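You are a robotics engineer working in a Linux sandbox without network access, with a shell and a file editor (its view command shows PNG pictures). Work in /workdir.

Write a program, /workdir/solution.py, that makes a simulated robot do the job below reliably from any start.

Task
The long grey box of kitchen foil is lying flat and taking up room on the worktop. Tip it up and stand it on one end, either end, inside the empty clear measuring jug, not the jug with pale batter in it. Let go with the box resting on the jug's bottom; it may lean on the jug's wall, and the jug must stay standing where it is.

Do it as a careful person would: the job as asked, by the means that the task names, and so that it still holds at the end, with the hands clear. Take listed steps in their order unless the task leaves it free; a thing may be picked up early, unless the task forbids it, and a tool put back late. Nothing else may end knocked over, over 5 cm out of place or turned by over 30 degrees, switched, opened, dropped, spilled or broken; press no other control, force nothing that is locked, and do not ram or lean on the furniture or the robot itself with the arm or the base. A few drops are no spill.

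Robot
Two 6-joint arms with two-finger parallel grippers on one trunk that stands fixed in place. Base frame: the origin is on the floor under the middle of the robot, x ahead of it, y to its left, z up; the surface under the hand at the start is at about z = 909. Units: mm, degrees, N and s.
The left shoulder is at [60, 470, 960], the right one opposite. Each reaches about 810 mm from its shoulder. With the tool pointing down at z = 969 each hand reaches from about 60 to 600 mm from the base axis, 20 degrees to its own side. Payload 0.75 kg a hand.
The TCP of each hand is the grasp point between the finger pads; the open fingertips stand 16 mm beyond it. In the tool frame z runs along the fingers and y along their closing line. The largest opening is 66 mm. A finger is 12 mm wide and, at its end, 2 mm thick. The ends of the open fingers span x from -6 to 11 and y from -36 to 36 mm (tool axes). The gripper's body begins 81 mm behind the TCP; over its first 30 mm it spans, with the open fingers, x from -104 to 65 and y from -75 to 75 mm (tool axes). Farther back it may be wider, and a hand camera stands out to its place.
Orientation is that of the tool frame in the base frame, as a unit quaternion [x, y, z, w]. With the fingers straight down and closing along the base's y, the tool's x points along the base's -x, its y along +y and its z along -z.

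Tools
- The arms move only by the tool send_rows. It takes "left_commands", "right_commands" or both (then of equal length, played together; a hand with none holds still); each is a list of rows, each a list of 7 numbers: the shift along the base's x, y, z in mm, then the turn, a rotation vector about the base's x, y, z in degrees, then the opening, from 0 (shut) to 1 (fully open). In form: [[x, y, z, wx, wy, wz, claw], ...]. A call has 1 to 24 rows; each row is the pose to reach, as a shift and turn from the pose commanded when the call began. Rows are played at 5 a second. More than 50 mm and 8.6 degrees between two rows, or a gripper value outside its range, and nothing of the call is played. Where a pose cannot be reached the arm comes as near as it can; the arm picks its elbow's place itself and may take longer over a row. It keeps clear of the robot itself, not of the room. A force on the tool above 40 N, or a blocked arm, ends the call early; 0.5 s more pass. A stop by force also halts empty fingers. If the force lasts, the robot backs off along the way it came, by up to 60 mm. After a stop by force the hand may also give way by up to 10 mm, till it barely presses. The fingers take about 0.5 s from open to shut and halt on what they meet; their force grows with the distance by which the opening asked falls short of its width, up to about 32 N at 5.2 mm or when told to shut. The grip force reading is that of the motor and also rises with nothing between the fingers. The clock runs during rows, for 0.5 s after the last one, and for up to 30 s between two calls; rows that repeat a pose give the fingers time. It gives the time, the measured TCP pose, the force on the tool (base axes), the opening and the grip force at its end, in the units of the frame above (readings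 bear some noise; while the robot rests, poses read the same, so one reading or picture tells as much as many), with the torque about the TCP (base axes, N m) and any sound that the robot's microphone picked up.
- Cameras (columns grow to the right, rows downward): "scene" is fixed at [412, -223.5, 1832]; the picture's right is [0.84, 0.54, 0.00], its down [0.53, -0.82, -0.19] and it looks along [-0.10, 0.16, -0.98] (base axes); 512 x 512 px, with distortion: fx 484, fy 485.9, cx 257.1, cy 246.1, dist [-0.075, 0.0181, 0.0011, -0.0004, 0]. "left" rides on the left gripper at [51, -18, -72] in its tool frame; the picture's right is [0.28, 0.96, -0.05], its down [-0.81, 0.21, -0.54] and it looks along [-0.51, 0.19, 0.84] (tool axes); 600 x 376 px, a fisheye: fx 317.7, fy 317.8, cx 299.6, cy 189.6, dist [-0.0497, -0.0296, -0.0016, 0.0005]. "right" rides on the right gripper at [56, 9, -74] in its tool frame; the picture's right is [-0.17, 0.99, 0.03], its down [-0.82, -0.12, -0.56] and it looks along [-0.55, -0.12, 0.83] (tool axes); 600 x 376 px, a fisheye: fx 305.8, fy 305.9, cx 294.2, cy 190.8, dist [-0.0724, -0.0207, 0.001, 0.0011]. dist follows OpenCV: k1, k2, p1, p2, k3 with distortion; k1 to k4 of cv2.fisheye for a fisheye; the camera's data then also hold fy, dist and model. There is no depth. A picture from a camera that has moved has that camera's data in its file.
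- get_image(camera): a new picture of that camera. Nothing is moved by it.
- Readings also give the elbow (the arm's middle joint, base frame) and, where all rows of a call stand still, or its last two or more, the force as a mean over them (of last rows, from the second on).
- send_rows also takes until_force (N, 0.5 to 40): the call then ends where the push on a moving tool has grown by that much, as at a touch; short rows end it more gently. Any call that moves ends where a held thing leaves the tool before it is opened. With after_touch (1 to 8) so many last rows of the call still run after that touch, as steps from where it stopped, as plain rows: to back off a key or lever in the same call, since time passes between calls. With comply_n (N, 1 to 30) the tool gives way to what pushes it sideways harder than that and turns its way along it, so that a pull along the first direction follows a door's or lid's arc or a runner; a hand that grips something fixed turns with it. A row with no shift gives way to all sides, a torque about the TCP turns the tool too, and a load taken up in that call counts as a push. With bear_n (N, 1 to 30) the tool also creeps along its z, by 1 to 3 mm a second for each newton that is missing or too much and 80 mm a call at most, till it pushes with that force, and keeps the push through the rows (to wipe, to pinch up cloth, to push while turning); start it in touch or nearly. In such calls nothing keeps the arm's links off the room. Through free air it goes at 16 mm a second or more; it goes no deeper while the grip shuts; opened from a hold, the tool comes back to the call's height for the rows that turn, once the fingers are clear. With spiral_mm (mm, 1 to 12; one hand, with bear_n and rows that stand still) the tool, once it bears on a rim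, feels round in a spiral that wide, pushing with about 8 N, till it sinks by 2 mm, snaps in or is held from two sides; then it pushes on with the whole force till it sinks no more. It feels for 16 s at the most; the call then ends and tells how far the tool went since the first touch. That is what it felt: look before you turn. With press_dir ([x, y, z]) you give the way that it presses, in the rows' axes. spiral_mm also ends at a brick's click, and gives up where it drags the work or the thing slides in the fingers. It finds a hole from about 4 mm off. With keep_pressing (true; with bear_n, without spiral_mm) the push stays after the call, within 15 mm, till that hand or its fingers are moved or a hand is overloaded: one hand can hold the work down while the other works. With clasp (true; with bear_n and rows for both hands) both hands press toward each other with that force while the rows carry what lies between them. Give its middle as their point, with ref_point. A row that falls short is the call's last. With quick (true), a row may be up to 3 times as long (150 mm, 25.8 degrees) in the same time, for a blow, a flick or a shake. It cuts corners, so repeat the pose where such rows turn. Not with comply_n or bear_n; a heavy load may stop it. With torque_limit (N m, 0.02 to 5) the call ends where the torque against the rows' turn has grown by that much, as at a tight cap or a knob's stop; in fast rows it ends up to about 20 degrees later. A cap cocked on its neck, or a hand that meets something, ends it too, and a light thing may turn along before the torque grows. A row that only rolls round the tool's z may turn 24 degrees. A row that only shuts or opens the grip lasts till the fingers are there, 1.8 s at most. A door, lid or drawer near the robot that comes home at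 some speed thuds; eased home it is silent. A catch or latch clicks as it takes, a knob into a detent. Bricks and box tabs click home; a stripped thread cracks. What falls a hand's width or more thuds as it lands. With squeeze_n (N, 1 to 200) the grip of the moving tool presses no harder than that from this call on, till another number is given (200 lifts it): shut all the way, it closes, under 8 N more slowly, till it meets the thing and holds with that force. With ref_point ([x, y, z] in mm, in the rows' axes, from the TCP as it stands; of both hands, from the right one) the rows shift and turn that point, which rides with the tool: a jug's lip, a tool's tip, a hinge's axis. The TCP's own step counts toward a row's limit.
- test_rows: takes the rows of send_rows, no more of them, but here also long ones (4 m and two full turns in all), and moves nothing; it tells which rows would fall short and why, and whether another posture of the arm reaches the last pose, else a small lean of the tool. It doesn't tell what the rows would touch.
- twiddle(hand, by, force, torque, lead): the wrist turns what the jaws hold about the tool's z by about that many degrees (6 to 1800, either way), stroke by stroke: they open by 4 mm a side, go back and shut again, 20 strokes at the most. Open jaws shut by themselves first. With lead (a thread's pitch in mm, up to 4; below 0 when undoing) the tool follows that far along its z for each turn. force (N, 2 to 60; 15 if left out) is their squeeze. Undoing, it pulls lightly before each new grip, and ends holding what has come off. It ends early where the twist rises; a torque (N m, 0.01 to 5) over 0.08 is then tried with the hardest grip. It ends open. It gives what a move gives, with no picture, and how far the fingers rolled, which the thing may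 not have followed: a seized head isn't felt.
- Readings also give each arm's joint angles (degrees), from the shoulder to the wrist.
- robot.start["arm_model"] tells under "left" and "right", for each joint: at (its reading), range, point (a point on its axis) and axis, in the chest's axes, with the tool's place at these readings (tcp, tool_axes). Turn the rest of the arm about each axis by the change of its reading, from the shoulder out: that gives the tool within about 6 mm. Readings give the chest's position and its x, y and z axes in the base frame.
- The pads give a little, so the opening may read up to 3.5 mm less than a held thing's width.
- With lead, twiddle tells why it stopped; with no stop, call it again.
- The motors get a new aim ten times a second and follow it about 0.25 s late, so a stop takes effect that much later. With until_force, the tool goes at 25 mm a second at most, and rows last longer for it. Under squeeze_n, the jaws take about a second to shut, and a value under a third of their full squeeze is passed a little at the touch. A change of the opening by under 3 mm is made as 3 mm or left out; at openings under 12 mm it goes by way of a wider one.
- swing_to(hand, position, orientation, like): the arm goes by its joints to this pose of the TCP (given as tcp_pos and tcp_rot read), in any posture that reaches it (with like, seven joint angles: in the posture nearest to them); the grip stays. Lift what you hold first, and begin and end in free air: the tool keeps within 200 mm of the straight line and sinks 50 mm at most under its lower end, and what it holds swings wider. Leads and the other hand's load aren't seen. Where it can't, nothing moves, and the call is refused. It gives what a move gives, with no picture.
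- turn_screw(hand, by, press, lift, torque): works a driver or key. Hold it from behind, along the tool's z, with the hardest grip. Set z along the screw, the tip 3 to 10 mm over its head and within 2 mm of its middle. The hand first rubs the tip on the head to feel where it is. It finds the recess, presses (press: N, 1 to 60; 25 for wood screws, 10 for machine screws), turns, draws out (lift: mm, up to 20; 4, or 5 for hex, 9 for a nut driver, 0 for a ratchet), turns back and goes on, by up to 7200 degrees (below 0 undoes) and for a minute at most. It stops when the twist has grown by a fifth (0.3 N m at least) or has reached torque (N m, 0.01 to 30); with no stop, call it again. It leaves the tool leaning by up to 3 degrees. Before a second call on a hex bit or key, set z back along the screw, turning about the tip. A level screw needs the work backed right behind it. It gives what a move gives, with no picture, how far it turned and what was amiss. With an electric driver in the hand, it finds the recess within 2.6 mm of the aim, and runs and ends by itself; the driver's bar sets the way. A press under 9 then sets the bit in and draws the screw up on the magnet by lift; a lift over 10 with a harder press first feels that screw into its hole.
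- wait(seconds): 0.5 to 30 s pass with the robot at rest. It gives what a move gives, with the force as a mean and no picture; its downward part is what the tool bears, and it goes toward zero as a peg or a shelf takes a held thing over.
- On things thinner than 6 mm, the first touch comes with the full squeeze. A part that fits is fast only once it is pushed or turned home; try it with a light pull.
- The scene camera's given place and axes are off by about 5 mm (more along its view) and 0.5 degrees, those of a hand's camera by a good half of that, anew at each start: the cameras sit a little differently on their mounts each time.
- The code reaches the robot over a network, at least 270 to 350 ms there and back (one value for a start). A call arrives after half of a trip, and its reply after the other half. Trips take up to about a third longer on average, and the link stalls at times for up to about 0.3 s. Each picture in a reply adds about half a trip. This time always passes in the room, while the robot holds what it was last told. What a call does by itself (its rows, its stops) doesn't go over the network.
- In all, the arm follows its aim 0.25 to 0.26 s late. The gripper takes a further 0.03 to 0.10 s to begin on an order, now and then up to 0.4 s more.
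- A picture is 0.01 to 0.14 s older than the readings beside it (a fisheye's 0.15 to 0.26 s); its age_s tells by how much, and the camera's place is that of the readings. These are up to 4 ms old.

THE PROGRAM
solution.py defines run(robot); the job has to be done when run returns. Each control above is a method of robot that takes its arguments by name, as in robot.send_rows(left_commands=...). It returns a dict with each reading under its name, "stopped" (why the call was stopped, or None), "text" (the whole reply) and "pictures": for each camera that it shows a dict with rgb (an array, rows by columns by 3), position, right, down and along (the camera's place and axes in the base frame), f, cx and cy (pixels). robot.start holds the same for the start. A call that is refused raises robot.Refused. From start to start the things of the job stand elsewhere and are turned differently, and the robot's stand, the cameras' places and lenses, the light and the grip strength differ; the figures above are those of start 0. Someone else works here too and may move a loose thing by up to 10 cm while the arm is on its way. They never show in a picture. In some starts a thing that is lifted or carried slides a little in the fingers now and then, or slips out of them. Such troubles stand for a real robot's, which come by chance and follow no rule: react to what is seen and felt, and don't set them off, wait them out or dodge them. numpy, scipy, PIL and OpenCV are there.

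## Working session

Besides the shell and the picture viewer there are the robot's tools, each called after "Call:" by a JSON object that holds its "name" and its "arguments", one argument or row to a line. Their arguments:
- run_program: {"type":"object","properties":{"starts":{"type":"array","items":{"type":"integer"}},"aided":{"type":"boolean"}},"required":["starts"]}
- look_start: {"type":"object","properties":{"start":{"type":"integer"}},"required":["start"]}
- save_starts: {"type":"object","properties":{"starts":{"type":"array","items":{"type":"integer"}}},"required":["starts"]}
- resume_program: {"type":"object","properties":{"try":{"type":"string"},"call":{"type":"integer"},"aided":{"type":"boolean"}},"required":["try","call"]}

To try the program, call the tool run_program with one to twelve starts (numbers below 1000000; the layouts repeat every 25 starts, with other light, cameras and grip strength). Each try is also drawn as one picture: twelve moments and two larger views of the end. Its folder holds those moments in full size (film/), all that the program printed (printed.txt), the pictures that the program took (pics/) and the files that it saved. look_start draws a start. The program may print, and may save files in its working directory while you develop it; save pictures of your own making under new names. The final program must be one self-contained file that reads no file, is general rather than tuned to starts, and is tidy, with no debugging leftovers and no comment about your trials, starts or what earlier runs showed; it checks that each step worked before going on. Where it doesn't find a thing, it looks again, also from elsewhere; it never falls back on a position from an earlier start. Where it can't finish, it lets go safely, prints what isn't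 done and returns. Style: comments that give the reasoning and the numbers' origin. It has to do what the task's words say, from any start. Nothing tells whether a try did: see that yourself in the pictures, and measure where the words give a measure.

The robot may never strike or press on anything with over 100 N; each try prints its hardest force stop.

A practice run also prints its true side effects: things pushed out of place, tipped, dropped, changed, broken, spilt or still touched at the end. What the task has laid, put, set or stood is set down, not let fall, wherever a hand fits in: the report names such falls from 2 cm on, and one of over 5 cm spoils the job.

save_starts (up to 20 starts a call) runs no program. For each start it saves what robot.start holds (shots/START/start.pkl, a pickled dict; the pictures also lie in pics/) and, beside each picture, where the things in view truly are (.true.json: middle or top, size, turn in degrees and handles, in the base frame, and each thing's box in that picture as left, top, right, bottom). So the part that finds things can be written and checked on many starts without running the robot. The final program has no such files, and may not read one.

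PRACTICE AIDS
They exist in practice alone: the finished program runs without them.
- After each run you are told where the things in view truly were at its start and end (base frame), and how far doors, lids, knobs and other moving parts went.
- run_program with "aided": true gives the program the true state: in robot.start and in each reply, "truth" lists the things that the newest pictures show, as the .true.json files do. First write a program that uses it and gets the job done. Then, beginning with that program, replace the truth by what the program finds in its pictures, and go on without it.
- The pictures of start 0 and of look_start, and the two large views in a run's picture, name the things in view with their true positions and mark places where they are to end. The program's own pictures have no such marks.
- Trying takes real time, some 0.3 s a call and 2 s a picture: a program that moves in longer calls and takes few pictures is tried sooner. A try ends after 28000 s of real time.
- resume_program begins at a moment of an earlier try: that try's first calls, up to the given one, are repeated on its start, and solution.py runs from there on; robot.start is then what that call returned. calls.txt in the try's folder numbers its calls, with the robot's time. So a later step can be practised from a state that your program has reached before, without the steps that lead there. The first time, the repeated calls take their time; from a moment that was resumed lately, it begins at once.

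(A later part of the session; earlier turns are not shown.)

```bash
cd /workdir && cat parts/p3_fit.py
```

```text
# ---------------------------------------------------------------- fitting outlines to pictures

# An outline is an array (2, n, 3): points on a thing's edges, and points 1 mm farther along them.

def line_outline(a, b, eye, spacing=0.7):
    """A straight edge, with its points evenly spaced (in degrees) as the eye sees them."""
    dense = np.linspace(a, b, 500)
    swept = np.cumsum(np.linalg.norm(np.diff(unit(dense - eye), axis=0), axis=1))
    count = max(2, int(np.degrees(swept[-1]) / spacing))
    points = dense[np.searchsorted(swept, swept[-1] * (np.arange(count) + 0.5) / count)]
    return np.stack([points, points + unit(b - a)])


def box_outline(box, eye, only=None):
    """The box's edges that show from the eye, or just those of the face with the normal 'only'."""
    eye = carry(np.linalg.inv(box), eye[None])[0]
    lines = []
    for along in range(3):
        others = [k for k in range(3) if k != along]
        for signs in product((-1, 1), repeat=2):
            normals = np.eye(3)[others] * np.array(signs)[:, None]
            wanted = normals @ eye > BOX_HALF[others] if only is None else normals @ only > 0.5
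            if wanted.any():
                middle, reach = normals.sum(axis=0) * BOX_HALF, np.eye(3)[along] * BOX_HALF
                # Only the short edges fix the box lengthwise, so they get twice the points.
                lines.append(line_outline(middle - reach, middle + reach, eye, 0.5 if along else 1))
    return np.concatenate(lines, axis=1)


def jug_outline(eye):
    """Rim, foot and flanks of a jug that stands at the origin, as they show from the eye."""
    angles = np.arange(0, 360, 6.0)
    lines = []
    for radius, height in ((JUG.foot, 0), (JUG.rim, JUG.height)):
        points = heading(angles) * radius + UP * height
        lines.append(np.stack([points, points + heading(angles + 90)]))
    # A flank is where the line of sight touches the cone, continued up to the eye's height.
    radius = JUG.foot + (JUG.rim - JUG.foot) * eye[2] / JUG.height
    aside = np.degrees(np.arccos(min(1, radius / np.hypot(*eye[:2]))))
    for way in heading(bearing(eye) + np.array([-aside, aside])):
        lines.append(line_outline(way * JUG.foot, way * JUG.rim + UP * JUG.height, eye))
    return np.concatenate(lines, axis=1)


class Edges:
    """The edges of a picture, for finding and fitting the outline of a known thing."""

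    def __init__(self, view):
        self.view = view
        self.down, self.right = slopes(view.light, view.blue, 1.0)
        self.lit = view.light > np.median(view.light)
        self.grain = grain(self.down, self.right, self.lit)
        self.weight = np.ones_like(view.light)
        self.field = edge_field(self.right, self.down, self.grain)

    def keep_new(self, before):
        """Keep only the edges of what has come into view since an earlier picture.

        Its silhouette counts fully, the edges within it less: most of those are print.
        """
        change = cv2.GaussianBlur(self.view.log - before.log, (0, 0), 0.8)
        change = np.linalg.norm(change - np.median(change[self.lit], axis=0), axis=2)
        new = change > max(0.07, 4 * np.median(change[self.lit]))
        new = ndimage.binary_closing(ndimage.binary_opening(new, iterations=2), iterations=2)
        depth = ndimage.distance_transform_edt(new) - ndimage.distance_transform_edt(~new)
        weight = np.interp(depth, (-5, -2, 3.5, 5), (0.15, 1, 1, 0.4)).astype(np.float32)
        self.field, self.weight = self.field * weight[..., None], weight

    def trace(self, outline, poses):
        """Pixels of an outline and its normals there."""
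        pixels, ahead = (self.view.project(carry(poses, points)) for points in outline)
        along = unit(ahead - pixels + 1e-9)
        return pixels, np.stack([along[..., 1], -along[..., 0]], axis=-1)

    def match(self, outline, poses, blur=0.0):
        """How well the outline lies on edges (at most 1) in each of a stack of poses."""
        field = cv2.GaussianBlur(self.field, (0, 0), blur) if blur else self.field
        matches = []
        for part in np.array_split(poses, 1 + len(poses) // 1000):
            pixels, normal = self.trace(outline, part)
            x, y, found = normal[..., 0], normal[..., 1], sample(field, pixels)
            agree = found[..., 0] * (x * x - y * y) + found[..., 1] * 2 * x * y
            seen = self.view.shows(pixels)
            matches.append((agree * seen).sum(axis=1) / np.maximum(seen.sum(axis=1), 0.5 * x.shape[1]))
        return np.concatenate(matches)

    def offsets(self, pixels, normal, reach):
        """For each pixel, how far along its normal the best near edge lies, and how clear it is."""
        steps = np.arange(-reach, reach + 0.1, 0.25)
        line = pixels[:, None] + steps[:, None] * normal[:, None]
        side = normal[:, None, ::-1] * (1, -1)
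        rise = sum(sample(self.right, line + k * side) * normal[:, None, :1]
                   + sample(self.down, line + k * side) * normal[:, None, 1:] for k in (-2, 0, 2))
        rise = np.linalg.norm(rise, axis=-1) / 3
        peak = np.zeros(rise.shape, bool)
        peak[:, 1:-1] = (rise[:, 1:-1] >= rise[:, :-2]) & (rise[:, 1:-1] > rise[:, 2:])
        clear = peak * rise / (rise + 1.5 * self.grain) * (rise > 0.6 * self.grain)
        clear *= sample(self.weight, line)
        best = (clear * np.exp(-0.5 * (steps / reach) ** 2)).argmax(axis=1)
        return steps[best], clear[np.arange(len(best)), best] * self.view.shows(pixels)

    def fit(self, outline, place, spread, x, reaches=(8, 6, 4, 3, 2.5, 2.5)):
        """Tune the numbers x, each about zero with the given spread, till place(x) lies on edges."""
        x, spread = np.array(x, float), np.array(spread, float)
        for reach in reaches:
            pixels, normal = self.trace(outline, place(x))
            offset, clear = self.offsets(pixels, normal, reach)
            nudged = np.array([place(x + nudge) for nudge in np.diag(spread) * 1e-3])
            moved = self.view.project(carry(nudged, outline[0])) - pixels
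            slope = np.where(np.abs(moved).max(axis=(0, 2)) < 10, (moved * normal).sum(axis=-1), 0).T * 1e3
            step = np.zeros(len(x))
            for slack in (reach, reach / 2, reach / 4, reach / 4):
                # Points count less the farther they lie from what the others agree on.
                weight = 0.3 * clear / (1 + ((offset - slope @ step) / slack) ** 2) ** 2
                step = np.linalg.solve((slope.T * weight) @ slope + np.eye(len(x)),
                                       (slope.T * weight) @ offset - x / spread)
            x += step * spread
        return x

    def find(self, outline, place, spread, guesses, blur, tries=6):
        """Fit from the best few of many guesses; returns the best numbers and their match."""
        def doubt(x):
            return 0.004 * ((x / spread) ** 2).sum(axis=-1)
        poses = place(guesses)
        merit = self.match(outline, poses, blur) - 0.5 * doubt(guesses)
        marks = self.view.project(carry(poses, outline[0, ::16]))
        fits = []
        for _ in range(tries):
            k = merit.argmax()
            fits.append(self.fit(outline, place, spread, guesses[k], np.array([2.5, 2, 1.5, 1.2, 1.2]) * blur))
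            away = np.linalg.norm(marks - marks[k], axis=-1)[:, self.view.shows(marks[k])]
            merit[away.max(axis=1, initial=0) < 3 * blur] = -1
        fits = np.array(fits)
        matches = self.match(outline, place(fits))
        best = (matches - doubt(fits)).argmax()
        return fits[best], matches[best]


def nudge(x):
    """The small motion (or stack of them) given by a shift and a rotation vector."""
    return pose(x[..., :3], turn(x[..., 3:6]))


def stretch(share):
    """Lengthens the box by a share, as a factor to its pose."""
    return np.eye(4) + np.asarray(share)[..., None, None] * np.diag([1.0, 0, 0, 0])


def fit_lying_box(view, tcp, near, front):
    """Pose of the box that lies near a given pose, from a hand camera; None if it is not there.

    The place carries the same error as that hand's readings, which is what a grasp needs.
    """
    x, y, z = near[:3, 3]
    area = (x - 260, x + 260, y - 260, y + 260)
    share = view.shows(view.project(carry(near, BOX_SKIN))).mean()
    rough, contrast = Survey(view, z - BOX_WIDTH / 2, area, front).lying_box(max(share, 0.25))
    middle, axes = rough[:3, 3], rough[:3, :3]
    # A change of height slides the box along the line of sight, so it stays put in the picture.
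    ways = np.array([axes[:, 0], axes[:, 1], (view.eye - middle) / (view.eye - middle)[2]])

    def place(x):
        return pose(middle + x[..., :3] @ ways, axes @ turn(x[..., 3:6])) @ stretch(x[..., 6])
    # Shift, height, the camera's two tilts, turn on the worktop, length.
    spread = np.array([20, 20, 10, 3.5, 3.5, 5, 0.015])
    guesses = lattice(range(-16, 17, 2), range(-4, 5, 2), range(-16, 17, 8),
                      [0], (-5, -2.5, 0, 2.5, 5), (-2, 0, 2), [0])
    edges, outline = Edges(view), box_outline(rough, view.eye, only=UP)
    outline = outline[:, view.shows(view.project(carry(rough, outline[0])))]
    ends = outline[:, np.abs(outline[0, :, 0]) > BOX_LENGTH / 2 - 0.1]
    if contrast < BOX_CONTRAST or not ends.size:
        return None
    x, match = edges.find(outline, place, spread, guesses, blur=3)
    # A box in plain view matches by about 0.9.  A fit that is off lengthwise
    # still matches by its long edges, but not by its ends.
    if match < 0.6 or edges.match(ends, place(x)[None])[0] < 0.25:
        return None
    # The box lies level, so the tilt that the camera sees is the hand's own.
    return about(tcp, -axes[:, :2] @ x[3:5]) @ place(np.append(x[:6], 0))


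def fit_held_box(view, tool, hold):
    """The box's pose in the tool's frame, from that hand's camera; None if it is not near 'hold'.

    Between the pads it can only slide along the tool's x and z and turn about its y.
    """
    spread = np.array([15, 1.5, 6, 1.5, 8, 1.5])
    guesses = lattice(np.arange(-39, 10, 1.5), (-1.5, 0, 1.5), np.arange(-7.5, 8, 1.5),
                      [0], np.arange(-20, 21, 2.5), [0])
    x, match = Edges(view).find(box_outline(tool @ hold, view.eye, only=UP),
                                lambda x: tool @ nudge(x) @ hold, spread, guesses, blur=3, tries=10)
    return nudge(x) @ hold if match > 0.6 else None


def fit_jug(view, foot):
    """The error of a hand camera's place that explains where it sees the jug, and the match.

    The error is given as the motion that takes things from their true to their seen places.
    A jug matches by 0.45 to 0.65, the wood's grain and the clutter mostly by under 0.35.
    """
    edges, outline = Edges(view), jug_outline(view.eye - foot)
    ahead = heading(bearing(foot - view.eye))
    frame = pose(view.eye, np.column_stack([ahead, np.cross(UP, ahead), UP]))

    def error(x):
        return frame @ nudge(x) @ np.linalg.inv(frame)
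    spread = np.array([15, 3, 6, 3, 4, 4])
    guesses = lattice(range(-30, 31, 10), [0], [0], (-4, 0, 4), *[np.arange(-9, 9.1, 0.6)] * 2)
    x, match = edges.find(outline, lambda x: error(x) @ pose(foot), spread, guesses, blur=2, tries=10)
    return error(x), match


def spot_lying_box(surveys):
    """Pose of the box from the hands' slanted pictures, good to about 30 mm; None if none."""
    best = (0, None)
    for survey in surveys:
        box, contrast = survey.lying_box()
        if contrast > BOX_CONTRAST:
            # The error of the camera's aim grows with the distance, so the nearer view wins.
            best = max(best, (contrast - apart(box, survey.view.pose)[0] / 2000, box), key=lambda pair: pair[0])
    return best[1]


def spot_empty_jug(surveys):
    """Foot of the empty jug from the hands' slanted pictures, good to about 30 mm; None if none.

    Each fit takes in 9 degrees either way, so one is begun every 90 mm between the fingers.
    """
    best = (0.75, None)                          # the jug's outline and dimmed wall add up to 0.8 or more
    for survey in surveys:
        view, feet = survey.view, level_grid(survey.z, 90).reshape(-1, 3)
        sights = feet + UP * JUG.height / 2 - view.eye
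        ahead = (unit(sights) @ view.pose[:3, 2] > 0.9) & (np.linalg.norm(sights, axis=1) < 650)
        for guess in feet[ahead & (survey.inset(feet) > 0)]:
            error, match = fit_jug(view, guess)
            foot = carry(error, guess[None])[0]
            if match > 0.45 and 0 < survey.floor_tint(foot) < 0.06:
                best = max(best, (match + survey.wall_match(foot), np.append(foot[:2], survey.z)),
                           key=lambda pair: pair[0])
    return best[1]


def fit_upright_box(edges, near, lean):
    """Pose of the box that stands or hangs near a given pose, seen from the side; None if none."""
    frame = pose(near[:3, 3], turn(UP * bearing(near[:3, 3] - edges.view.eye)))

    def place(x):
        return frame @ nudge(x) @ np.linalg.inv(frame) @ near
    spread = np.array([12, 12, 12, lean, lean, 4])
    guesses = lattice(range(-40, 41, 16), range(-54, 55, 3), range(-32, 25, 4),
                      np.arange(-2 * lean, 2 * lean + 1, 2), [0], [0])
    x, match = edges.find(box_outline(near, edges.view.eye), place, spread, guesses, blur=2, tries=10)
    return place(x) if match > 0.27 else None
```

```bash
cd /workdir && cat parts/p4_arm.py parts/p5_plan.py
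```

```text
# ---------------------------------------------------------------- the arms

def euler(axes, *angles):
    return Rotation.from_euler(axes, np.stack(angles, axis=-1), degrees=True).as_matrix()


class Chain:
    """Kinematics of an arm: a turret, two links in a plane and a wrist whose three axes meet.

    The six angles count as those of the right arm do, also for the mirrored left one.
    """

    def __init__(self, start, side):
        model = start["arm_model"][side]
        shoulder, elbow, wrist = np.array(model["point"])[[1, 3, 5]]
        links = np.diff([shoulder, elbow, wrist, model["tcp"]], axis=0)
        self.shoulder = shoulder + start["chest position"]
        self.upper, self.fore, self.hand = np.linalg.norm(links, axis=1)
        # The upper arm is cranked: the elbow reads this much when the arm is straight.
        self.crank = model["at"][3] - np.degrees(np.arccos(unit(links[0]) @ unit(links[1])))
        self.signs = np.where([1, 0, 0, 1, 0, 1], model["axis"][0][2], 1)
        self.low, self.high = (np.delete(model["range"], 2, axis=0) + (3, -3)).T
        # Elbow and wrist stay bent: when they are straight, joints race and friction reads as force.
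        self.low[[2, 4]] = 30, 12

    def links(self, joints):
        """Places of the elbow and the wrist, and the forearm's axes."""
        turret, lift, bend = np.moveaxis(joints[..., :3], -1, 0)
        elbow = self.shoulder + self.upper * euler("ZY", turret, lift + self.crank)[..., 2]
        axes = euler("ZY", turret, lift + bend)
        return elbow, elbow + self.fore * axes[..., 2], axes

    def forward(self, joints):
        _, wrist, axes = self.links(joints)
        axes = axes @ euler("ZYZ", *np.moveaxis(joints[..., 3:], -1, 0))
        return pose(wrist + self.hand * axes[..., 2], axes)

    def inverse(self, tools):
        """Joints for tool poses.  A pose out of reach gives a straight elbow, which is off limits."""
        wrist = tools[..., :3, 3] - self.hand * tools[..., :3, 2] - self.shoulder
        span = np.linalg.norm(wrist, axis=-1)
        cosine = (span ** 2 - self.upper ** 2 - self.fore ** 2) / (2 * self.upper * self.fore)
        bend = np.arccos(np.clip(cosine, -1, 1))
        lift = (np.arccos(wrist[..., 2] / span)
                - np.arctan2(self.fore * np.sin(bend), self.upper + self.fore * np.cos(bend)))
        inner = np.stack([bearing(wrist), np.degrees(lift) - self.crank,
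                          np.degrees(bend) + self.crank], axis=-1)
        rest = np.swapaxes(self.links(inner)[2], -1, -2) @ tools[..., :3, :3]
        outer = np.stack([bearing(rest[..., 2]), np.degrees(np.arccos(np.clip(rest[..., 2, 2], -1, 1))),
                          bearing(rest[..., 2, :] * (-1, 1, 1))], axis=-1)
        return np.concatenate([inner, outer], axis=-1)

    def slack(self, joints):
        """How near each joint comes to its limits along a path."""
        return np.minimum(joints - self.low, self.high - joints).min(axis=0)

    def reaches(self, tools, spare=0):
        return self.slack(self.inverse(tools)).min() >= spare


class Arm(Chain):
    """Moves one arm, making up for the give of its joints."""

    # Friction leaves each joint this far short of its command, whichever way it turns.
    # At the shoulder that makes 20 mm between going up and going down.
    PLAY = np.array([0.15, 1.05, 0.42, 0.17, 0.2, 0.2])
    # Drawn back over its own shoulder, the hand is high and hides nothing of the worktop.
    REST = np.array([0.0, -30, 100, 0, 85, 0])
    # The camera is then 420 mm over the worktop and takes in all of the reach ahead of it.
    OUTLOOK = np.array([0.0, -10, 55, 0, 117, 0])
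    # The carton is light card: this carries its weight and is under half the full squeeze.
    SQUEEZE = 15

    def __init__(self, robot, side):
        super().__init__(robot.start, side)
        self.robot, self.side, self.opening = robot, side, 1.0
        self.read(robot.start)
        self.mount = np.linalg.inv(self.tool) @ View(robot.start["pictures"][side]).pose
        # The joints' last command, and the side of its play (-1 to 1) that each one rests on.
        self.sent, self.way = self.joints, np.zeros(6)
        self.trail = [self.tool]                 # the way it has gone since its last grip

    @property
    def holds_box(self):
        # The pads give by up to 3.5 mm, and the box's size varies by some percent.
        return self.opening == 0 and -6 < self.width - BOX_WIDTH < 4

    def read(self, reply):
        self.joints = np.delete(reply[f"{self.side}_joint angles"], 2) * self.signs
        self.tool = self.forward(self.joints)
        self.width = reply[f"{self.side}_grip_width"]

    def check(self, reply):
        self.read(reply)
        why = reply["stopped"] or next((key for key in reply if "out of reach" in key), None)
        if why:
            # A call that ends early leaves the command where the arm stands.
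            self.sent, self.way = self.joints, np.zeros(6)
            raise Trouble(f"a move of the {self.side} arm ended early ({why})")

    def look(self):
        """A picture from the hand's camera, and the tool's pose that goes with it."""
        view = View(self.robot.get_image(camera=self.side)["pictures"][self.side])
        return view, view.pose @ np.linalg.inv(self.mount)

    def swing(self, joints):
        """A long move through free air."""
        tool, way = self.forward(joints), np.clip(joints - self.sent, -1, 1)
        self.check(self.robot.swing_to(hand=self.side, position=tool[:3, 3].tolist(),
                                       orientation=Rotation.from_matrix(tool[:3, :3]).as_quat().tolist(),
                                       like=np.insert(joints * self.signs, 2, 0).tolist()))
        self.sent, self.way = joints, way

    def park(self):
        if np.abs(self.joints - self.REST).max() > 4:
            self.swing(self.REST)

    def pan(self):
        """Pictures of the worktop from straight ahead of the shoulder to beyond the middle."""
        views = []
        for inward in (10, 35, 60):              # 35 degrees of each picture are clear of the fingers
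            self.swing(self.OUTLOOK - (inward * np.sign(self.shoulder[1]), 0, 0, 0, 0, 0))
            views.append(self.look()[0])
        self.park()
        return views

    def send(self, commands, **options):
        """Play commanded joints as rows, within the limits of 50 mm, 8.6 degrees and 24 to a call."""
        tools = [self.forward(self.sent)]
        for joints in [*commands, commands[-1]]:                 # the repeated row lets it come to rest
            tools.extend(straight(tools[-1], self.forward(joints), 45, 8))
        for first in range(1, len(tools), 24):
            base, part = tools[first - 1], np.array(tools[first:first + 24])
            rows = np.column_stack([part[:, :3, 3] - base[:3, 3], turn_of(part[:, :3, :3] @ base[:3, :3].T),
                                    np.full(len(part), self.opening)])
            self.check(self.robot.send_rows(**{f"{self.side}_commands": rows.tolist()}, **options))
        self.sent = commands[-1]

    def follow(self, tools):
        """Go through tool poses, one a row.

        The path counts from where the joints are read, so each move takes out the last one's sag.
        """
        if not self.reaches(tools, spare=-3):
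            raise Trouble(f"the {self.side} arm does not reach")
        last, way, commands = self.joints, self.way, [self.sent]
        for joints in self.inverse(tools):
            now = np.clip(way + (joints - last) / 0.1, -1, 1)    # joints are read to 0.1 degrees
            commands.append(commands[-1] + joints - last + self.PLAY * (now - way))
            last, way = joints, now
        self.trail.extend(tools)
        self.send(commands[1:])
        self.way = way

    def move(self, tool, within):
        """Go straight to a pose, and correct the move up to twice."""
        for _ in range(3):
            far, angle = apart(self.tool, tool)
            if far < within and angle < 2:
                break
            self.follow(straight(self.tool, tool, 25, 6))

    def feel(self, tools):
        """Go along a finely spaced path in 8 mm steps; tells if something stopped the tool.

        The force reading is mostly friction, but the soft arm simply stays put at a touch and
        presses with 0.5 N for each mm that it falls short.  Friction can swallow one step; two
        in a row are a touch, which by then bears about 10 N.
        """
        way, stalls = unit(tools[-1, :3, 3] - tools[0, :3, 3]), 0
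        while stalls < 2:
            before = self.tool[:3, 3]
            ahead = tools[(tools[:, :3, 3] - before) @ way >= 8]
            if not len(ahead):
                return False
            self.follow(ahead[:1])
            stalls = stalls + 1 if (self.tool[:3, 3] - before) @ way < 2.5 else 0
        self.send([self.joints])                 # commanded to where it stands, it stops pressing
        return True

    def retrace(self):
        """Go back to the last grip the way it came."""
        trail = np.array(self.trail)
        here = np.linalg.norm(trail[:, :3, 3] - self.tool[:3, 3], axis=1).argmin()
        self.follow(trail[here::-1])

    def sink(self):
        """Go straight down till what it holds rests on something."""
        self.feel(pose(np.arange(0, -400, -2.0)[:, None] * UP) @ self.tool)

    def grip(self, opening):
        self.opening, self.trail = opening, [self.tool]
        self.send([self.sent] * 2, squeeze_n=self.SQUEEZE)


# ---------------------------------------------------------------- planning

# The hand's outside in the tool's frame.  The open fingers widen toward their root.
FINGERS = np.concatenate([lattice((-x, x), (-y, y), [z]) for x, y, z in
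                          ((8, 36, 16), (10, 41, 0), (15, 47, -20), (21, 57, -45), (27, 63, -70))])
HAND = np.concatenate([lattice((-30, 0, 30), range(-75, 76, 25), (-81, -105)),          # the fingers' rail
                       lattice((-120, -90, -60), (-28, 0, 28), (-85, -140)),            # bracket
                       lattice([65], (-30, 0, 30), (-65, -90)),                         # camera
                       lattice((-30, 30), (-30, 30), range(-230, -139, 30))])           # wrist

# The upright box is carried this high over the worktop and over the jug's rim.  The arm's sag,
# the error of its readings and a slide in the fingers may each take 10 mm of it.
CLEARANCE = 40.0
RIM_HEIGHT = JUG.height - JUG_FLOOR              # heights in the jug count from its bottom
ENTRY_HEIGHT = RIM_HEIGHT + CLEARANCE
FAR_LOOK, NEAR_LOOK = 110, 55                    # the hand looks from these distances before it grips

# 'hold' is the box's pose in the tool's frame, with its x toward the gripped end and its z
# toward the hand.  'path' starts at the grasp; it either tips the box up or just fetches it.
Plan = namedtuple("Plan", "arm hold path tips")
Entry = namedtuple("Entry", "facing lean")


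class Room:
    """The worktop with what stands on it, for rating paths of the hand."""

    STEP = 6.0

    def __init__(self, survey, jug, box, margin):
        free = survey.heights(self.STEP, jug, box, margin)[..., None] <= np.arange(0, 250, self.STEP)
        self.gaps = (ndimage.distance_transform_edt(free) - 0.5) * self.STEP
        self.z, self.front, self.inset = survey.z, survey.front, survey.inset

    def gap(self, points):
        index = (points.reshape(-1, 3) - (AREA[0], AREA[2], self.z)) / self.STEP
        return ndimage.map_coordinates(self.gaps, index.T, order=1, mode="nearest").min()

    def cost(self, arm, tools, hold=None):
        """Zero for a path with room to spare, a few units for a tight one, else infinite."""
        joints = arm.inverse(tools)
        ease = arm.slack(joints) / (20, 10, 25, 20, 12, 20)
        if ease.min() < 0 or np.abs(np.diff(joints, axis=0)).max(initial=0) > 40:
            return np.inf
        elbow, wrist, _ = arm.links(joints)
        forearm = np.linspace(elbow, wrist, 8, axis=1) - 35 * UP
        body = np.concatenate([carry(tools, HAND), forearm], axis=1)
        fingers = carry(tools, FINGERS)
        gap = min(self.gap(body), self.gap(fingers), body[..., 2].min() - self.z - 10)
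        if gap < 0 or fingers[..., 2].min() < self.z:
            return np.inf
        if hold is not None:
            gap = min(gap, self.gap(carry(tools @ hold, BOX_SKIN)))
        # 30 mm covers the errors of the camera and of the readings together.
        return (np.clip(1 - ease, 0, 1) ** 2).sum() + 4 * max(1 - gap / 30, 0) ** 2


def cheapest(options):
    """The (cost, item) with the least cost; the item is None if none is possible."""
    return min([(np.inf, None), *options], key=lambda option: option[0])


def approach(arm, tool, distances):
    """Poses at these distances behind a grasp.

    They lean outward as the shoulder lifts them, since an upright tool reaches less far higher up.
    """
    back = -np.asarray(distances, float)[:, None] * tool[:3, 2]
    out = tool[:3, 3] - arm.shoulder
    lean = np.degrees(back[:, 2:] / np.linalg.norm(out)) * heading(bearing(out) - 90)
    return pose(tool[:3, 3] + back, turn(lean) @ tool[:3, :3])


def tipping(box, z, slide, facing):
    """Poses of the box as its +x end rises till it is upright, with the hand facing a bearing.

    The pads cannot hold the box level by one end, so the other end stays on the worktop at
    first.  It slides along the strip that the box lay on, which is known to be free.
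    """
    share = np.linspace(0, 1, 19)[:, None]
    along = box[:3, 0]
    rise = np.degrees(np.arccos(min(1, along[2]))) * heading(bearing(along) - 90)
    roll = (facing - bearing(-turn(rise) @ box[:3, 2]) + 180) % 360 - 180
    axes = turn(share * rise) @ box[:3, :3] @ turn(share * (roll, 0, 0))
    ends = box[:3, 3] - along * BOX_LENGTH / 2 + share * slide * along * (1, 1, 0)
    boxes = pose(ends + axes[..., 0] * BOX_LENGTH / 2, axes)
    lowest = carry(boxes, BOX_SKIN)[..., 2].min(axis=1)
    boxes[:, 2, 3] += z + CLEARANCE * share[:, 0] ** 2 - lowest
    return boxes


def descent(arm, jug, entry, heights):
    """Poses of the box with its lower end on the jug's axis, at these heights over its bottom.

    High up it may lean toward the shoulder, which stretches the reach; it lands upright.
    """
    heights = np.asarray(heights, float)[:, None]
    out, back = bearing(jug - arm.shoulder), -heading(entry.facing)
    lean = entry.lean * np.clip((heights - 30) / (ENTRY_HEIGHT - 30), 0, 1)
    axes = turn(lean * heading(out - 90)) @ np.column_stack([UP, np.cross(back, UP), back])
    return pose(jug + UP * (JUG_FLOOR + heights) + axes[..., 0] * BOX_LENGTH / 2, axes)


def lower_end(box):
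    return box[:3, 3] - box[:3, 0] * BOX_LENGTH / 2


def beside(over, box):
    """The pose over the jug, drawn back toward the box till it is 50 mm clear of the spout."""
    back = (lower_end(box) - lower_end(over)) * (1, 1, 0)
    return pose(unit(back) * min(np.linalg.norm(back), SPOUT + 50 + BOX_WIDTH / 2)) @ over


def retreat(tool):
    """Back along the fingers till they are clear of a box that leans their way, then up as well."""
    clear = tool @ pose((0, 0, -50))
    away = pose(60 * UP) @ tool @ pose((0, 0, -130))
    return np.concatenate([straight(tool, clear, 15, 5), straight(clear, away, 30, 5)])


def plan_entry(room, arm, hold, tool, jug):
    """How best to face and lean the upright box on its way from this tool pose into the jug."""
    grasp, options = np.linalg.inv(hold), []
    # Facing straight away from the shoulder would straighten the wrist.
    for aside, lean in product((-38, -28, -20, 20, 28, 38), (0, 6, 12, 18, 24)):
        entry = Entry(bearing(jug - arm.shoulder) + aside, lean)
        boxes = descent(arm, jug, entry, np.linspace(ENTRY_HEIGHT, -10, 10))
        before, down = beside(boxes[0], tool @ hold) @ grasp, boxes @ grasp
        across = np.concatenate([tool[None], straight(tool, before, 25, 6), straight(before, down[0], 25, 6)])
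        cost = room.cost(arm, across, hold)
        if cost < np.inf:
            cost += room.cost(arm, np.concatenate([down, retreat(down[-1])]))
        options.append((cost + (lean / 30) ** 2, entry))
    return cheapest(options)


def plan_tipping(room, arm, box, hold, jug):
    """The best tool path that stands the box up, ending near the jug and with little twist."""
    options = []
    for slide, aside in product((0, 60, 120, 180), (-50, -35, -22, 22, 35, 50)):
        spot = lower_end(box) + slide * box[:3, 0] * (1, 1, 0)
        tools = tipping(box, room.z, slide, bearing(spot - arm.shoulder) + aside) @ np.linalg.inv(hold)
        effort = apart(tools[0], tools[-1])[1] / 200 + np.linalg.norm(spot - jug) / 1000
        options.append((room.cost(arm, tools, hold) + effort, tools))
    return cheapest(options)


def grasps(room, arms, box, offsets, near):
    """The grasps that can be reached, as (cost, offset, arm, box, hold); 'near' keeps to a pose's like.

    Taking the box 4 mm short of its axis keeps the fingertips off the worktop.
    """
    for arm, end, roll, offset, tilt in product(arms, (0, 180), (0, 90, 180, 270),
                                                offsets, (-8, 0, 10, 20, 30, 42)):
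        named = box @ pose(axes=euler("ZX", end, roll))
        grasp = pose((offset, 0, 4), euler("YX", tilt, 180))
        if named[2, 2] < 0.5 or (near is not None and apart(named @ grasp, near)[1] > 60):
            continue
        cost = room.cost(arm, approach(arm, named @ grasp, (0, 25, NEAR_LOOK, FAR_LOOK))) + abs(tilt) / 25
        if cost < np.inf:
            yield cost, offset, arm, named, np.linalg.inv(grasp)


def plan_lift(room, arms, box, jug, near=None):
    """The grasp and the tipping from which the whole job goes best.

    With the grip 70 mm from the middle, the fingers end 50 mm above the rim and 50 mm from the top.
    """
    options = [(cost + ((offset - 70) / 20) ** 2, *rest)
               for cost, offset, *rest in grasps(room, arms, box, (40, 55, 70, 80), near)]
    best = (np.inf, None)
    for cost, arm, named, hold in sorted(options, key=lambda option: option[0]):
        if cost >= best[0]:
            break
        more, path = plan_tipping(room, arm, named, hold, jug)
        if cost + more < best[0]:
            cost += more + plan_entry(room, arm, hold, path[-1], jug)[0]
            best = cheapest([best, (cost, Plan(arm, hold, path, True))])
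    return best


def plan_fetch(room, arms, box, jug, near):
    """Any grasp that slides a hemmed-in box 70 mm over the worktop, to where it lifts better."""
    options = []
    holds = sorted(grasps(room, arms, box, range(-100, 101, 20), near), key=lambda grasp: grasp[0])[:10]
    for way in heading(np.arange(0, 360, 45.0)):
        shifts = pose(np.linspace(0, 70, 8)[:, None] * way)
        swept = carry(shifts[2:] @ box, BOX_SKIN)
        if holds and room.gap(swept) > 0 and room.inset(swept).min() > 10:
            later = plan_lift(room, arms, shifts[-1] @ box, jug)[0]
            for cost, _, arm, named, hold in holds:
                path = shifts @ named @ np.linalg.inv(hold)
                options.append((cost + room.cost(arm, path) + later + 1, Plan(arm, hold, path, False)))
    return cheapest(options)


def plan_job(room, arms, box, jug, near=None):
    cost, plan = plan_lift(room, arms, box, jug, near)
    if cost > 5:                                 # as where the hand passes things by under 10 mm
        cost, plan = cheapest([(cost, plan), plan_fetch(room, arms, box, jug, near)])
    if plan is None:
        raise Trouble("no hand can take the box from where it is to the jug")
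    return plan
```

```bash
cd /workdir && cat parts/p6_job.py; cat devwrap.py; cat ed.py
```

```text
# ---------------------------------------------------------------- the job

class Watch:
    """The idle hand's camera, set to see the jug and the box above it from the side."""

    # From here the jug's foot and the raised box's top are 66 degrees apart; the picture has 68.
    DISTANCE, HEIGHT, AIM = 330.0, 330.0, 225.0

    def __init__(self, arm, room, jug):
        self.arm, self.jug = arm, jug
        for aside in (0, -18, 18, -35, 35):
            tool = self.aimed(bearing(arm.shoulder - jug) + aside)
            if room.cost(arm, tool[None]) < np.inf:
                arm.swing(arm.inverse(tool))
                arm.robot.wait(seconds=1.5)      # the pictures are compared, so it must be at rest
                self.empty, _ = arm.look()
                self.error, self.match = fit_jug(self.empty, jug)
                if self.match > 0.39:
                    return
        raise Trouble(f"the {arm.side} hand's camera does not see the jug")

    def aimed(self, side):
        """The tool pose from which the camera, at this bearing from the jug, has it between the fingers."""
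        def axes(z, x):
            y = unit(np.cross(z, x))
            return np.column_stack([np.cross(y, unit(z)), y, unit(z)])
        eye = self.jug + self.DISTANCE * heading(side) + self.HEIGHT * UP
        camera, along = self.arm.mount[:3, 3], self.arm.mount[:3, 2]
        sight = along * (1, 0, 1) - unit(camera) * (0, 1, 0)
        return pose(eye, axes(self.jug + self.AIM * UP - eye, -UP) @ axes(sight, (1, 0, 0)).T) @ pose(-camera)

    def box(self, near, lean=4.0):
        """The pose of the box, measured against the jug; None if two pictures don't show both."""
        for _ in range(2):
            view, _ = self.arm.look()
            view.pose = np.linalg.inv(self.error) @ view.pose
            edges = Edges(view)
            # The jug has to be within 10 mm of its place.  The box hides up to a third of its outline.
            places = pose(self.jug + lattice(*[np.arange(-9, 10, 1.5)] * 2, [0]))
            if edges.match(jug_outline(view.eye - self.jug), places).max() > 0.55 * self.match:
                edges.keep_new(self.empty)
                box = fit_upright_box(edges, near, lean)
                if box is not None:
                    return box
        return None


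class Job:
    """The steps of the job, and what is known between them."""

    def __init__(self, robot):
        self.robot = robot
        self.setbacks = (Trouble, robot.Refused, ValueError)     # the last from fits with nothing to go on
        self.arms = [Arm(robot, side) for side in ("right", "left")]
        self.arm = None                          # the hand that is at the box
        self.room = self.jug = self.watch = None
        self.hold = None                         # the box in the tool's frame, by that hand's camera
        self.seen_hold = None                    # the same by the watch, with the readings' error in it
        self.entry = self.goal = None            # the box's way into the jug, and its pose there

    def attempt(self):
        """One go at the job.  A box that is hemmed in is only fetched to a better place."""
        self.park()
        plan = self.pick(self.find())
        self.arm.follow(plan.path[1:])
        if plan.tips:
            self.bring_over_jug()
            self.lower()
        self.let_go()

    def park(self):
        self.watch = self.goal = None
        for arm in self.arms:
            arm.park()

    def survey(self):
        return Survey(View(self.robot.get_image(camera="scene")["pictures"]["scene"]), WORKTOP_GUESS)

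    def find(self):
        """Find the jug and map the worktop; returns the box.  The hands seek what the scene camera misses."""
        margin = 9                               # takes in the box's shadow and glossy sides
        for _ in range(3):
            survey = self.survey()
            (box, contrast), jug = survey.lying_box(), survey.empty_jug()
            if contrast > BOX_CONTRAST and jug is not None:
                break
        else:
            others = [Survey(view, survey.z, front=survey.front) for arm in self.arms for view in arm.pan()]
            if contrast <= BOX_CONTRAST:
                box, margin = spot_lying_box(others), 45
            if box is None:
                raise Trouble("no camera shows the foil box lying on the worktop")
            if jug is None:
                jug = spot_empty_jug(others)
            if jug is None:
                raise Trouble("no camera shows the empty jug")
        self.room, self.jug = Room(survey, jug, box, margin), jug
        return box

    def aim(self, plan, distance, doubt):
        """Look at the box from this far before the grasp; returns the plan made anew for what is seen."""
        arm, expected = self.arm, plan.path[0] @ plan.hold
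        arm.move(approach(arm, plan.path[0], [distance])[0], within=6)
        view, tool = arm.look()
        box = fit_lying_box(view, tool[:3, 3], expected, self.room.front)
        if box is None or apart(box, expected)[0] > doubt:
            raise Trouble("the box is no longer where it was")
        # From now on the worktop's height is the one that goes with this arm's readings.
        self.room.z = self.jug[2] = box[2, 3] - BOX_WIDTH / 2
        return plan_job(self.room, [arm], box, self.jug, near=plan.path[0])

    def pick(self, box):
        """Grip the box, looking for it twice on the way down; returns the plan that goes with the grip."""
        plan = plan_job(self.room, self.arms, box, self.jug)
        self.arm = arm = plan.arm
        above = approach(arm, plan.path[0], np.linspace(FAR_LOOK + 80, FAR_LOOK, 9))
        arm.swing(arm.inverse(next(tool for tool in above if arm.reaches(tool[None]))))
        # At the far look the hand is still high enough to go sideways after the box.
        plan = self.aim(plan, FAR_LOOK, doubt=70)
        arm.move(approach(arm, plan.path[0], [FAR_LOOK - 20])[0], within=10)
        plan = self.aim(plan, NEAR_LOOK, doubt=15)
        # Fingertips that miss the box's sides would meet its top 35 mm before the grasp.
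        down = approach(arm, plan.path[0], range(48, 10, -1))
        arm.move(down[0], within=3)
        if arm.feel(down):
            raise Trouble("the fingers met something on their way down")
        arm.move(plan.path[0], within=4)
        arm.grip(0.0)
        if not arm.holds_box:
            raise Trouble("the fingers did not close on the box")
        self.hold = plan.hold
        return plan

    def check_hold(self):
        """See that the box is still in the fingers, and how far it has slid."""
        if not self.arm.holds_box:
            raise Trouble("the box has slipped out of the fingers")
        hold = fit_held_box(*self.arm.look(), self.hold)
        self.hold = self.seen_hold = self.hold if hold is None else hold
        if np.linalg.inv(self.hold)[0, 3] > BOX_LENGTH / 2 - 10:
            raise Trouble("the box has slid till the fingers are at its very end")

    def choose_entry(self):
        _, self.entry = plan_entry(self.room, self.arm, self.seen_hold, self.arm.tool, self.jug)
        if self.entry is None:
            raise Trouble("the box can't be brought into the jug as it is held")
        self.goal = descent(self.arm, self.jug, self.entry, [0])[0]

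    def way_in(self, heights):
        """Tool poses that have the box's lower end on the jug's axis at these heights."""
        return descent(self.arm, self.jug, self.entry, heights) @ np.linalg.inv(self.seen_hold)

    def bring_over_jug(self):
        arm = self.arm
        self.check_hold()
        # The arm may hide the jug by now; one seen farther off than things get moved is the other jug.
        jug = self.survey().empty_jug()
        if jug is not None and 20 < np.linalg.norm((jug - self.jug)[:2]) < 130:
            raise Trouble("the jug is no longer where it was")
        self.watch = Watch(next(other for other in self.arms if other is not arm), self.room, self.jug)
        self.choose_entry()
        over = descent(arm, self.jug, self.entry, [ENTRY_HEIGHT])[0]
        arm.move(beside(over, arm.tool @ self.hold) @ np.linalg.inv(self.hold), within=8)
        self.check_hold()
        arm.move(self.way_in([ENTRY_HEIGHT])[0], within=8)
        self.measure()

    def measure(self):
        """Take the hold from the watching camera; returns how far the lower end is off the jug's axis."""
        # Each fit starts from the hand's own view of the hold, so that errors don't add up.
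        box = self.watch.box(self.arm.tool @ self.hold)
        if box is None:
            raise Trouble("the box is not seen over the jug, or the jug has moved")
        self.seen_hold = np.linalg.inv(self.arm.tool) @ box
        return np.linalg.norm((lower_end(box) - self.jug)[:2])

    def centre(self, height):
        """Bring the lower end onto the jug's axis.  Its corners have 25 mm of play at the rim, 15 below."""
        for _ in range(4):
            if height > RIM_HEIGHT and self.room.cost(self.arm, self.way_in(np.linspace(height, -10, 10))) > 2:
                self.choose_entry()
            self.arm.move(self.way_in([height])[0], within=4)
            if self.measure() < 9:
                return
        raise Trouble("the box does not come to the middle of the jug")

    def lower(self):
        """Lower the box through the jug's mouth till it rests on the bottom."""
        self.centre(RIM_HEIGHT + 18)
        if self.arm.feel(self.way_in(np.arange(RIM_HEIGHT + 18, RIM_HEIGHT - 25, -1))):
            raise Trouble("the box met the jug's rim")
        self.centre(85)
        self.arm.follow(self.way_in(range(70, 19, -10)))
        # Till 40 mm past the expected touch, the fingers stay above the rim.
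        if not self.arm.feel(self.way_in(range(20, -40, -1))):
            raise Trouble("the box did not meet the jug's bottom")

    def let_go(self):
        """Open the fingers and take the hand away."""
        arm = self.arm
        arm.grip(1.0)
        if arm.width < BOX_WIDTH + 10:
            raise Trouble("the fingers did not open")
        ways = retreat(arm.tool), approach(arm, arm.tool, np.linspace(10, FAR_LOOK, 6))
        arm.follow(next((way for way in ways if arm.reaches(way)), ways[1][:4]))
        arm.park()
        self.arm = None

    def withdraw(self):
        """After a setback: set the box down if it is held, best where it lay, and let go."""
        arm = self.arm
        for set_down in (arm.retrace, arm.retrace, arm.sink) if arm else ():
            try:
                if arm.holds_box:
                    set_down()
                return self.let_go()
            except self.setbacks as why:
                print(f"Setback while letting go: {why}")
        if arm:
            raise Trouble(f"the {arm.side} hand can't be taken clear")

    def is_done(self):
        """Whether the watching camera sees the box stand on the bottom of the unmoved jug."""
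        if self.goal is None:
            return False
        box = self.watch.box(self.goal, lean=8)  # against the wall it leans by up to 16 degrees
        return box is not None and np.linalg.norm(lower_end(box) - lower_end(self.goal)) < 35


def run(robot):
    job = Job(robot)
    done = False
    try:
        for _ in range(6):
            try:
                job.attempt()
            except job.setbacks as why:
                print(f"Setback: {why}")
                job.withdraw()
            done = job.is_done()
            if done:
                break
        job.park()
    except job.setbacks as why:
        print(f"Stopped: {why}")
    print("Done: the foil box stands in the empty jug." if done else
          "Not done: the foil box is not seen standing in the empty jug.")


# ================= development logging (not part of the final program)
import pickle as _pk, time as _tm, traceback as _tb
np.set_printoptions(precision=1, suppress=True, linewidth=220)
_LOG = []; _LAST = {}
class _Spy:
    def __init__(s, r): s.r = r; s.start = r.start; s.Refused = r.Refused
    def __getattr__(s, n):
        f = getattr(s.r, n)
        def g(**k):
            rep = f(**k)
            if n == 'get_image':
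                _LAST['rep'] = rep; _LAST['cam'] = k['camera']; _LOG.append(dict(kind='pic', cam=k['camera'], rep=rep))
                b = [t for t in rep.get('truth', []) if t['name'] == 'kitchen foil box' and 'centre' in t]
                print('  pic', len(_LOG) - 1, k['camera'], *[(t['centre'], t['yaw'], t['tilt'], t['foot_top_z']) for t in b])
            else:
                side = k.get('hand') or ('left' if 'left_commands' in k else 'right')
                odd = {a: b for a, b in rep.items() if not a.startswith(('left_', 'right_', 'chest')) and 'allow a turn' not in a and a not in ('text', 'time', 'pictures', 'truth', 'stopped')}
                print('  %s %s n%d t%.1f' % (n, side[0], len(k.get(side + '_commands', [])), rep['time']), rep[side + '_tcp_pos'], np.delete(rep[side + '_joint angles'], 2), 'F', rep[side + '_ft_force'], 'w', rep[side + '_grip_width'], rep['stopped'] or '', odd or '')
                if rep['stopped'] or odd: print('ODD', [l for l in rep['text'].splitlines() if not l.startswith(('left_', 'right_', 'chest'))])
            return rep
        return g
def _show(T):
    return None if T is None else (T[:3, 3], turn_of(Rotation.from_matrix(T[:3, :3]).as_matrix()))
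def _wrap(name):
    f = globals()[name]
    def g(*a, **k):
        t = _tm.time(); out = f(*a, **k)
        v = a[0].view if isinstance(a[0], Edges) else a[0]
        _LOG.append(dict(kind=name, cam=_LAST['cam'], rep=_LAST['rep'], vpose=v.pose.copy(), args=[x for x in a[1:] if not isinstance(x, (View, Edges))], kw=k, out=out))
        ref = {'fit_held_box': lambda: out @ np.linalg.inv(a[2]), 'fit_upright_box': lambda: pose(lower_end(out) - lower_end(a[1]), out[:3, :3] @ a[1][:3, :3].T),
               'fit_jug': lambda: pose(carry(out[0], a[1][None])[0] - a[1], out[0][:3, :3])}.get(name, lambda: out)
        print(name, None if out is None else '%s %s' % _show(ref()), 'match %.2f' % _LAST.get('match', -1), 't %.1f' % (_tm.time() - t))
        return out
    globals()[name] = g
for _n in [n for n in list(globals()) if n.startswith('fit_')]: _wrap(_n)
_find = Edges.find
def _f(s, *a, **k):
    out = _find(s, *a, **k); _LAST['match'] = out[1]; return out
Edges.find = _f
_follow = Arm.follow
def _fo(s, tools, **k):
    q0, w0, s0 = s.joints, s.way, s.sent
    _follow(s, tools, **k); _LOG.append(dict(kind='move', side=s.side, q0=q0, w0=w0, s0=s0, path=s.inverse(tools), q=s.joints, way=s.way, sent=s.sent, held=s.holds_box, kw=k)); print('    err', s.tool[:3, 3] - tools[-1][:3, 3], 'way', s.way, 'q-sent', s.joints - s.sent)
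Arm.follow = _fo
_grip = Arm.grip
def _g(s, o):
    _grip(s, o)
    if o == 0 and s.holds_box: s.look(); _LOG[-1]['tag'] = 'gripped'
Arm.grip = _g
_feel = Arm.feel
def _fe(s, tools):
    n = len(_LOG); out = _feel(s, tools); way = unit(tools[-1, :3, 3] - tools[0, :3, 3])
    print('FEEL', out, *['%.0f' % ((s.forward(e['q']) - s.forward(e['q0']))[:3, 3] @ way) for e in _LOG[n:]]); return out
Arm.feel = _fe
_pg = plan_job
def plan_job(room, arms, box, jug, **k):
    t = _tm.time(); g = _pg(room, arms, box, jug, **k)
    G = np.linalg.inv(g.hold); c, e = plan_entry(room, g.arm, g.hold, g.path[-1], jug) if g.tips else (0, None)
    print('PLAN', g.arm.side, box[:3, 3], 'jug', jug, 't %.1f' % (_tm.time() - t), 'end %d s %.0f tilt %d' % (bearing((g.path[0] @ g.hold)[:3, 0]), G[0, 3], round(np.degrees(np.arcsin(-G[0, 2])))), 'costs %.1f %.1f %.1f' % (room.cost(g.arm, approach(g.arm, g.path[0], (0, 25, 55, 110))), room.cost(g.arm, g.path, g.hold), c), 'facing %.0f lean %d' % tuple(e[:2]) if e else 'FETCH')
    return g
_run = run
def run(robot):
    t = _tm.time()
    try: _run(_Spy(robot))
    except Exception: print(_tb.format_exc()); print('FAILED WITH EXCEPTION')
    finally:
        _pk.dump(([dict(kind='start', rep=robot.start)] + _LOG), open('log.pkl', 'wb')); print('real time %.0f' % (_tm.time() - t)); print(' ' * 3000)
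def sub(f,a,b):
    f='/workdir/parts/'+f if '/' not in f else f
    s=open(f).read();assert s.count(a)==1,(f,a,s.count(a));open(f,'w').write(s.replace(a,b))
```

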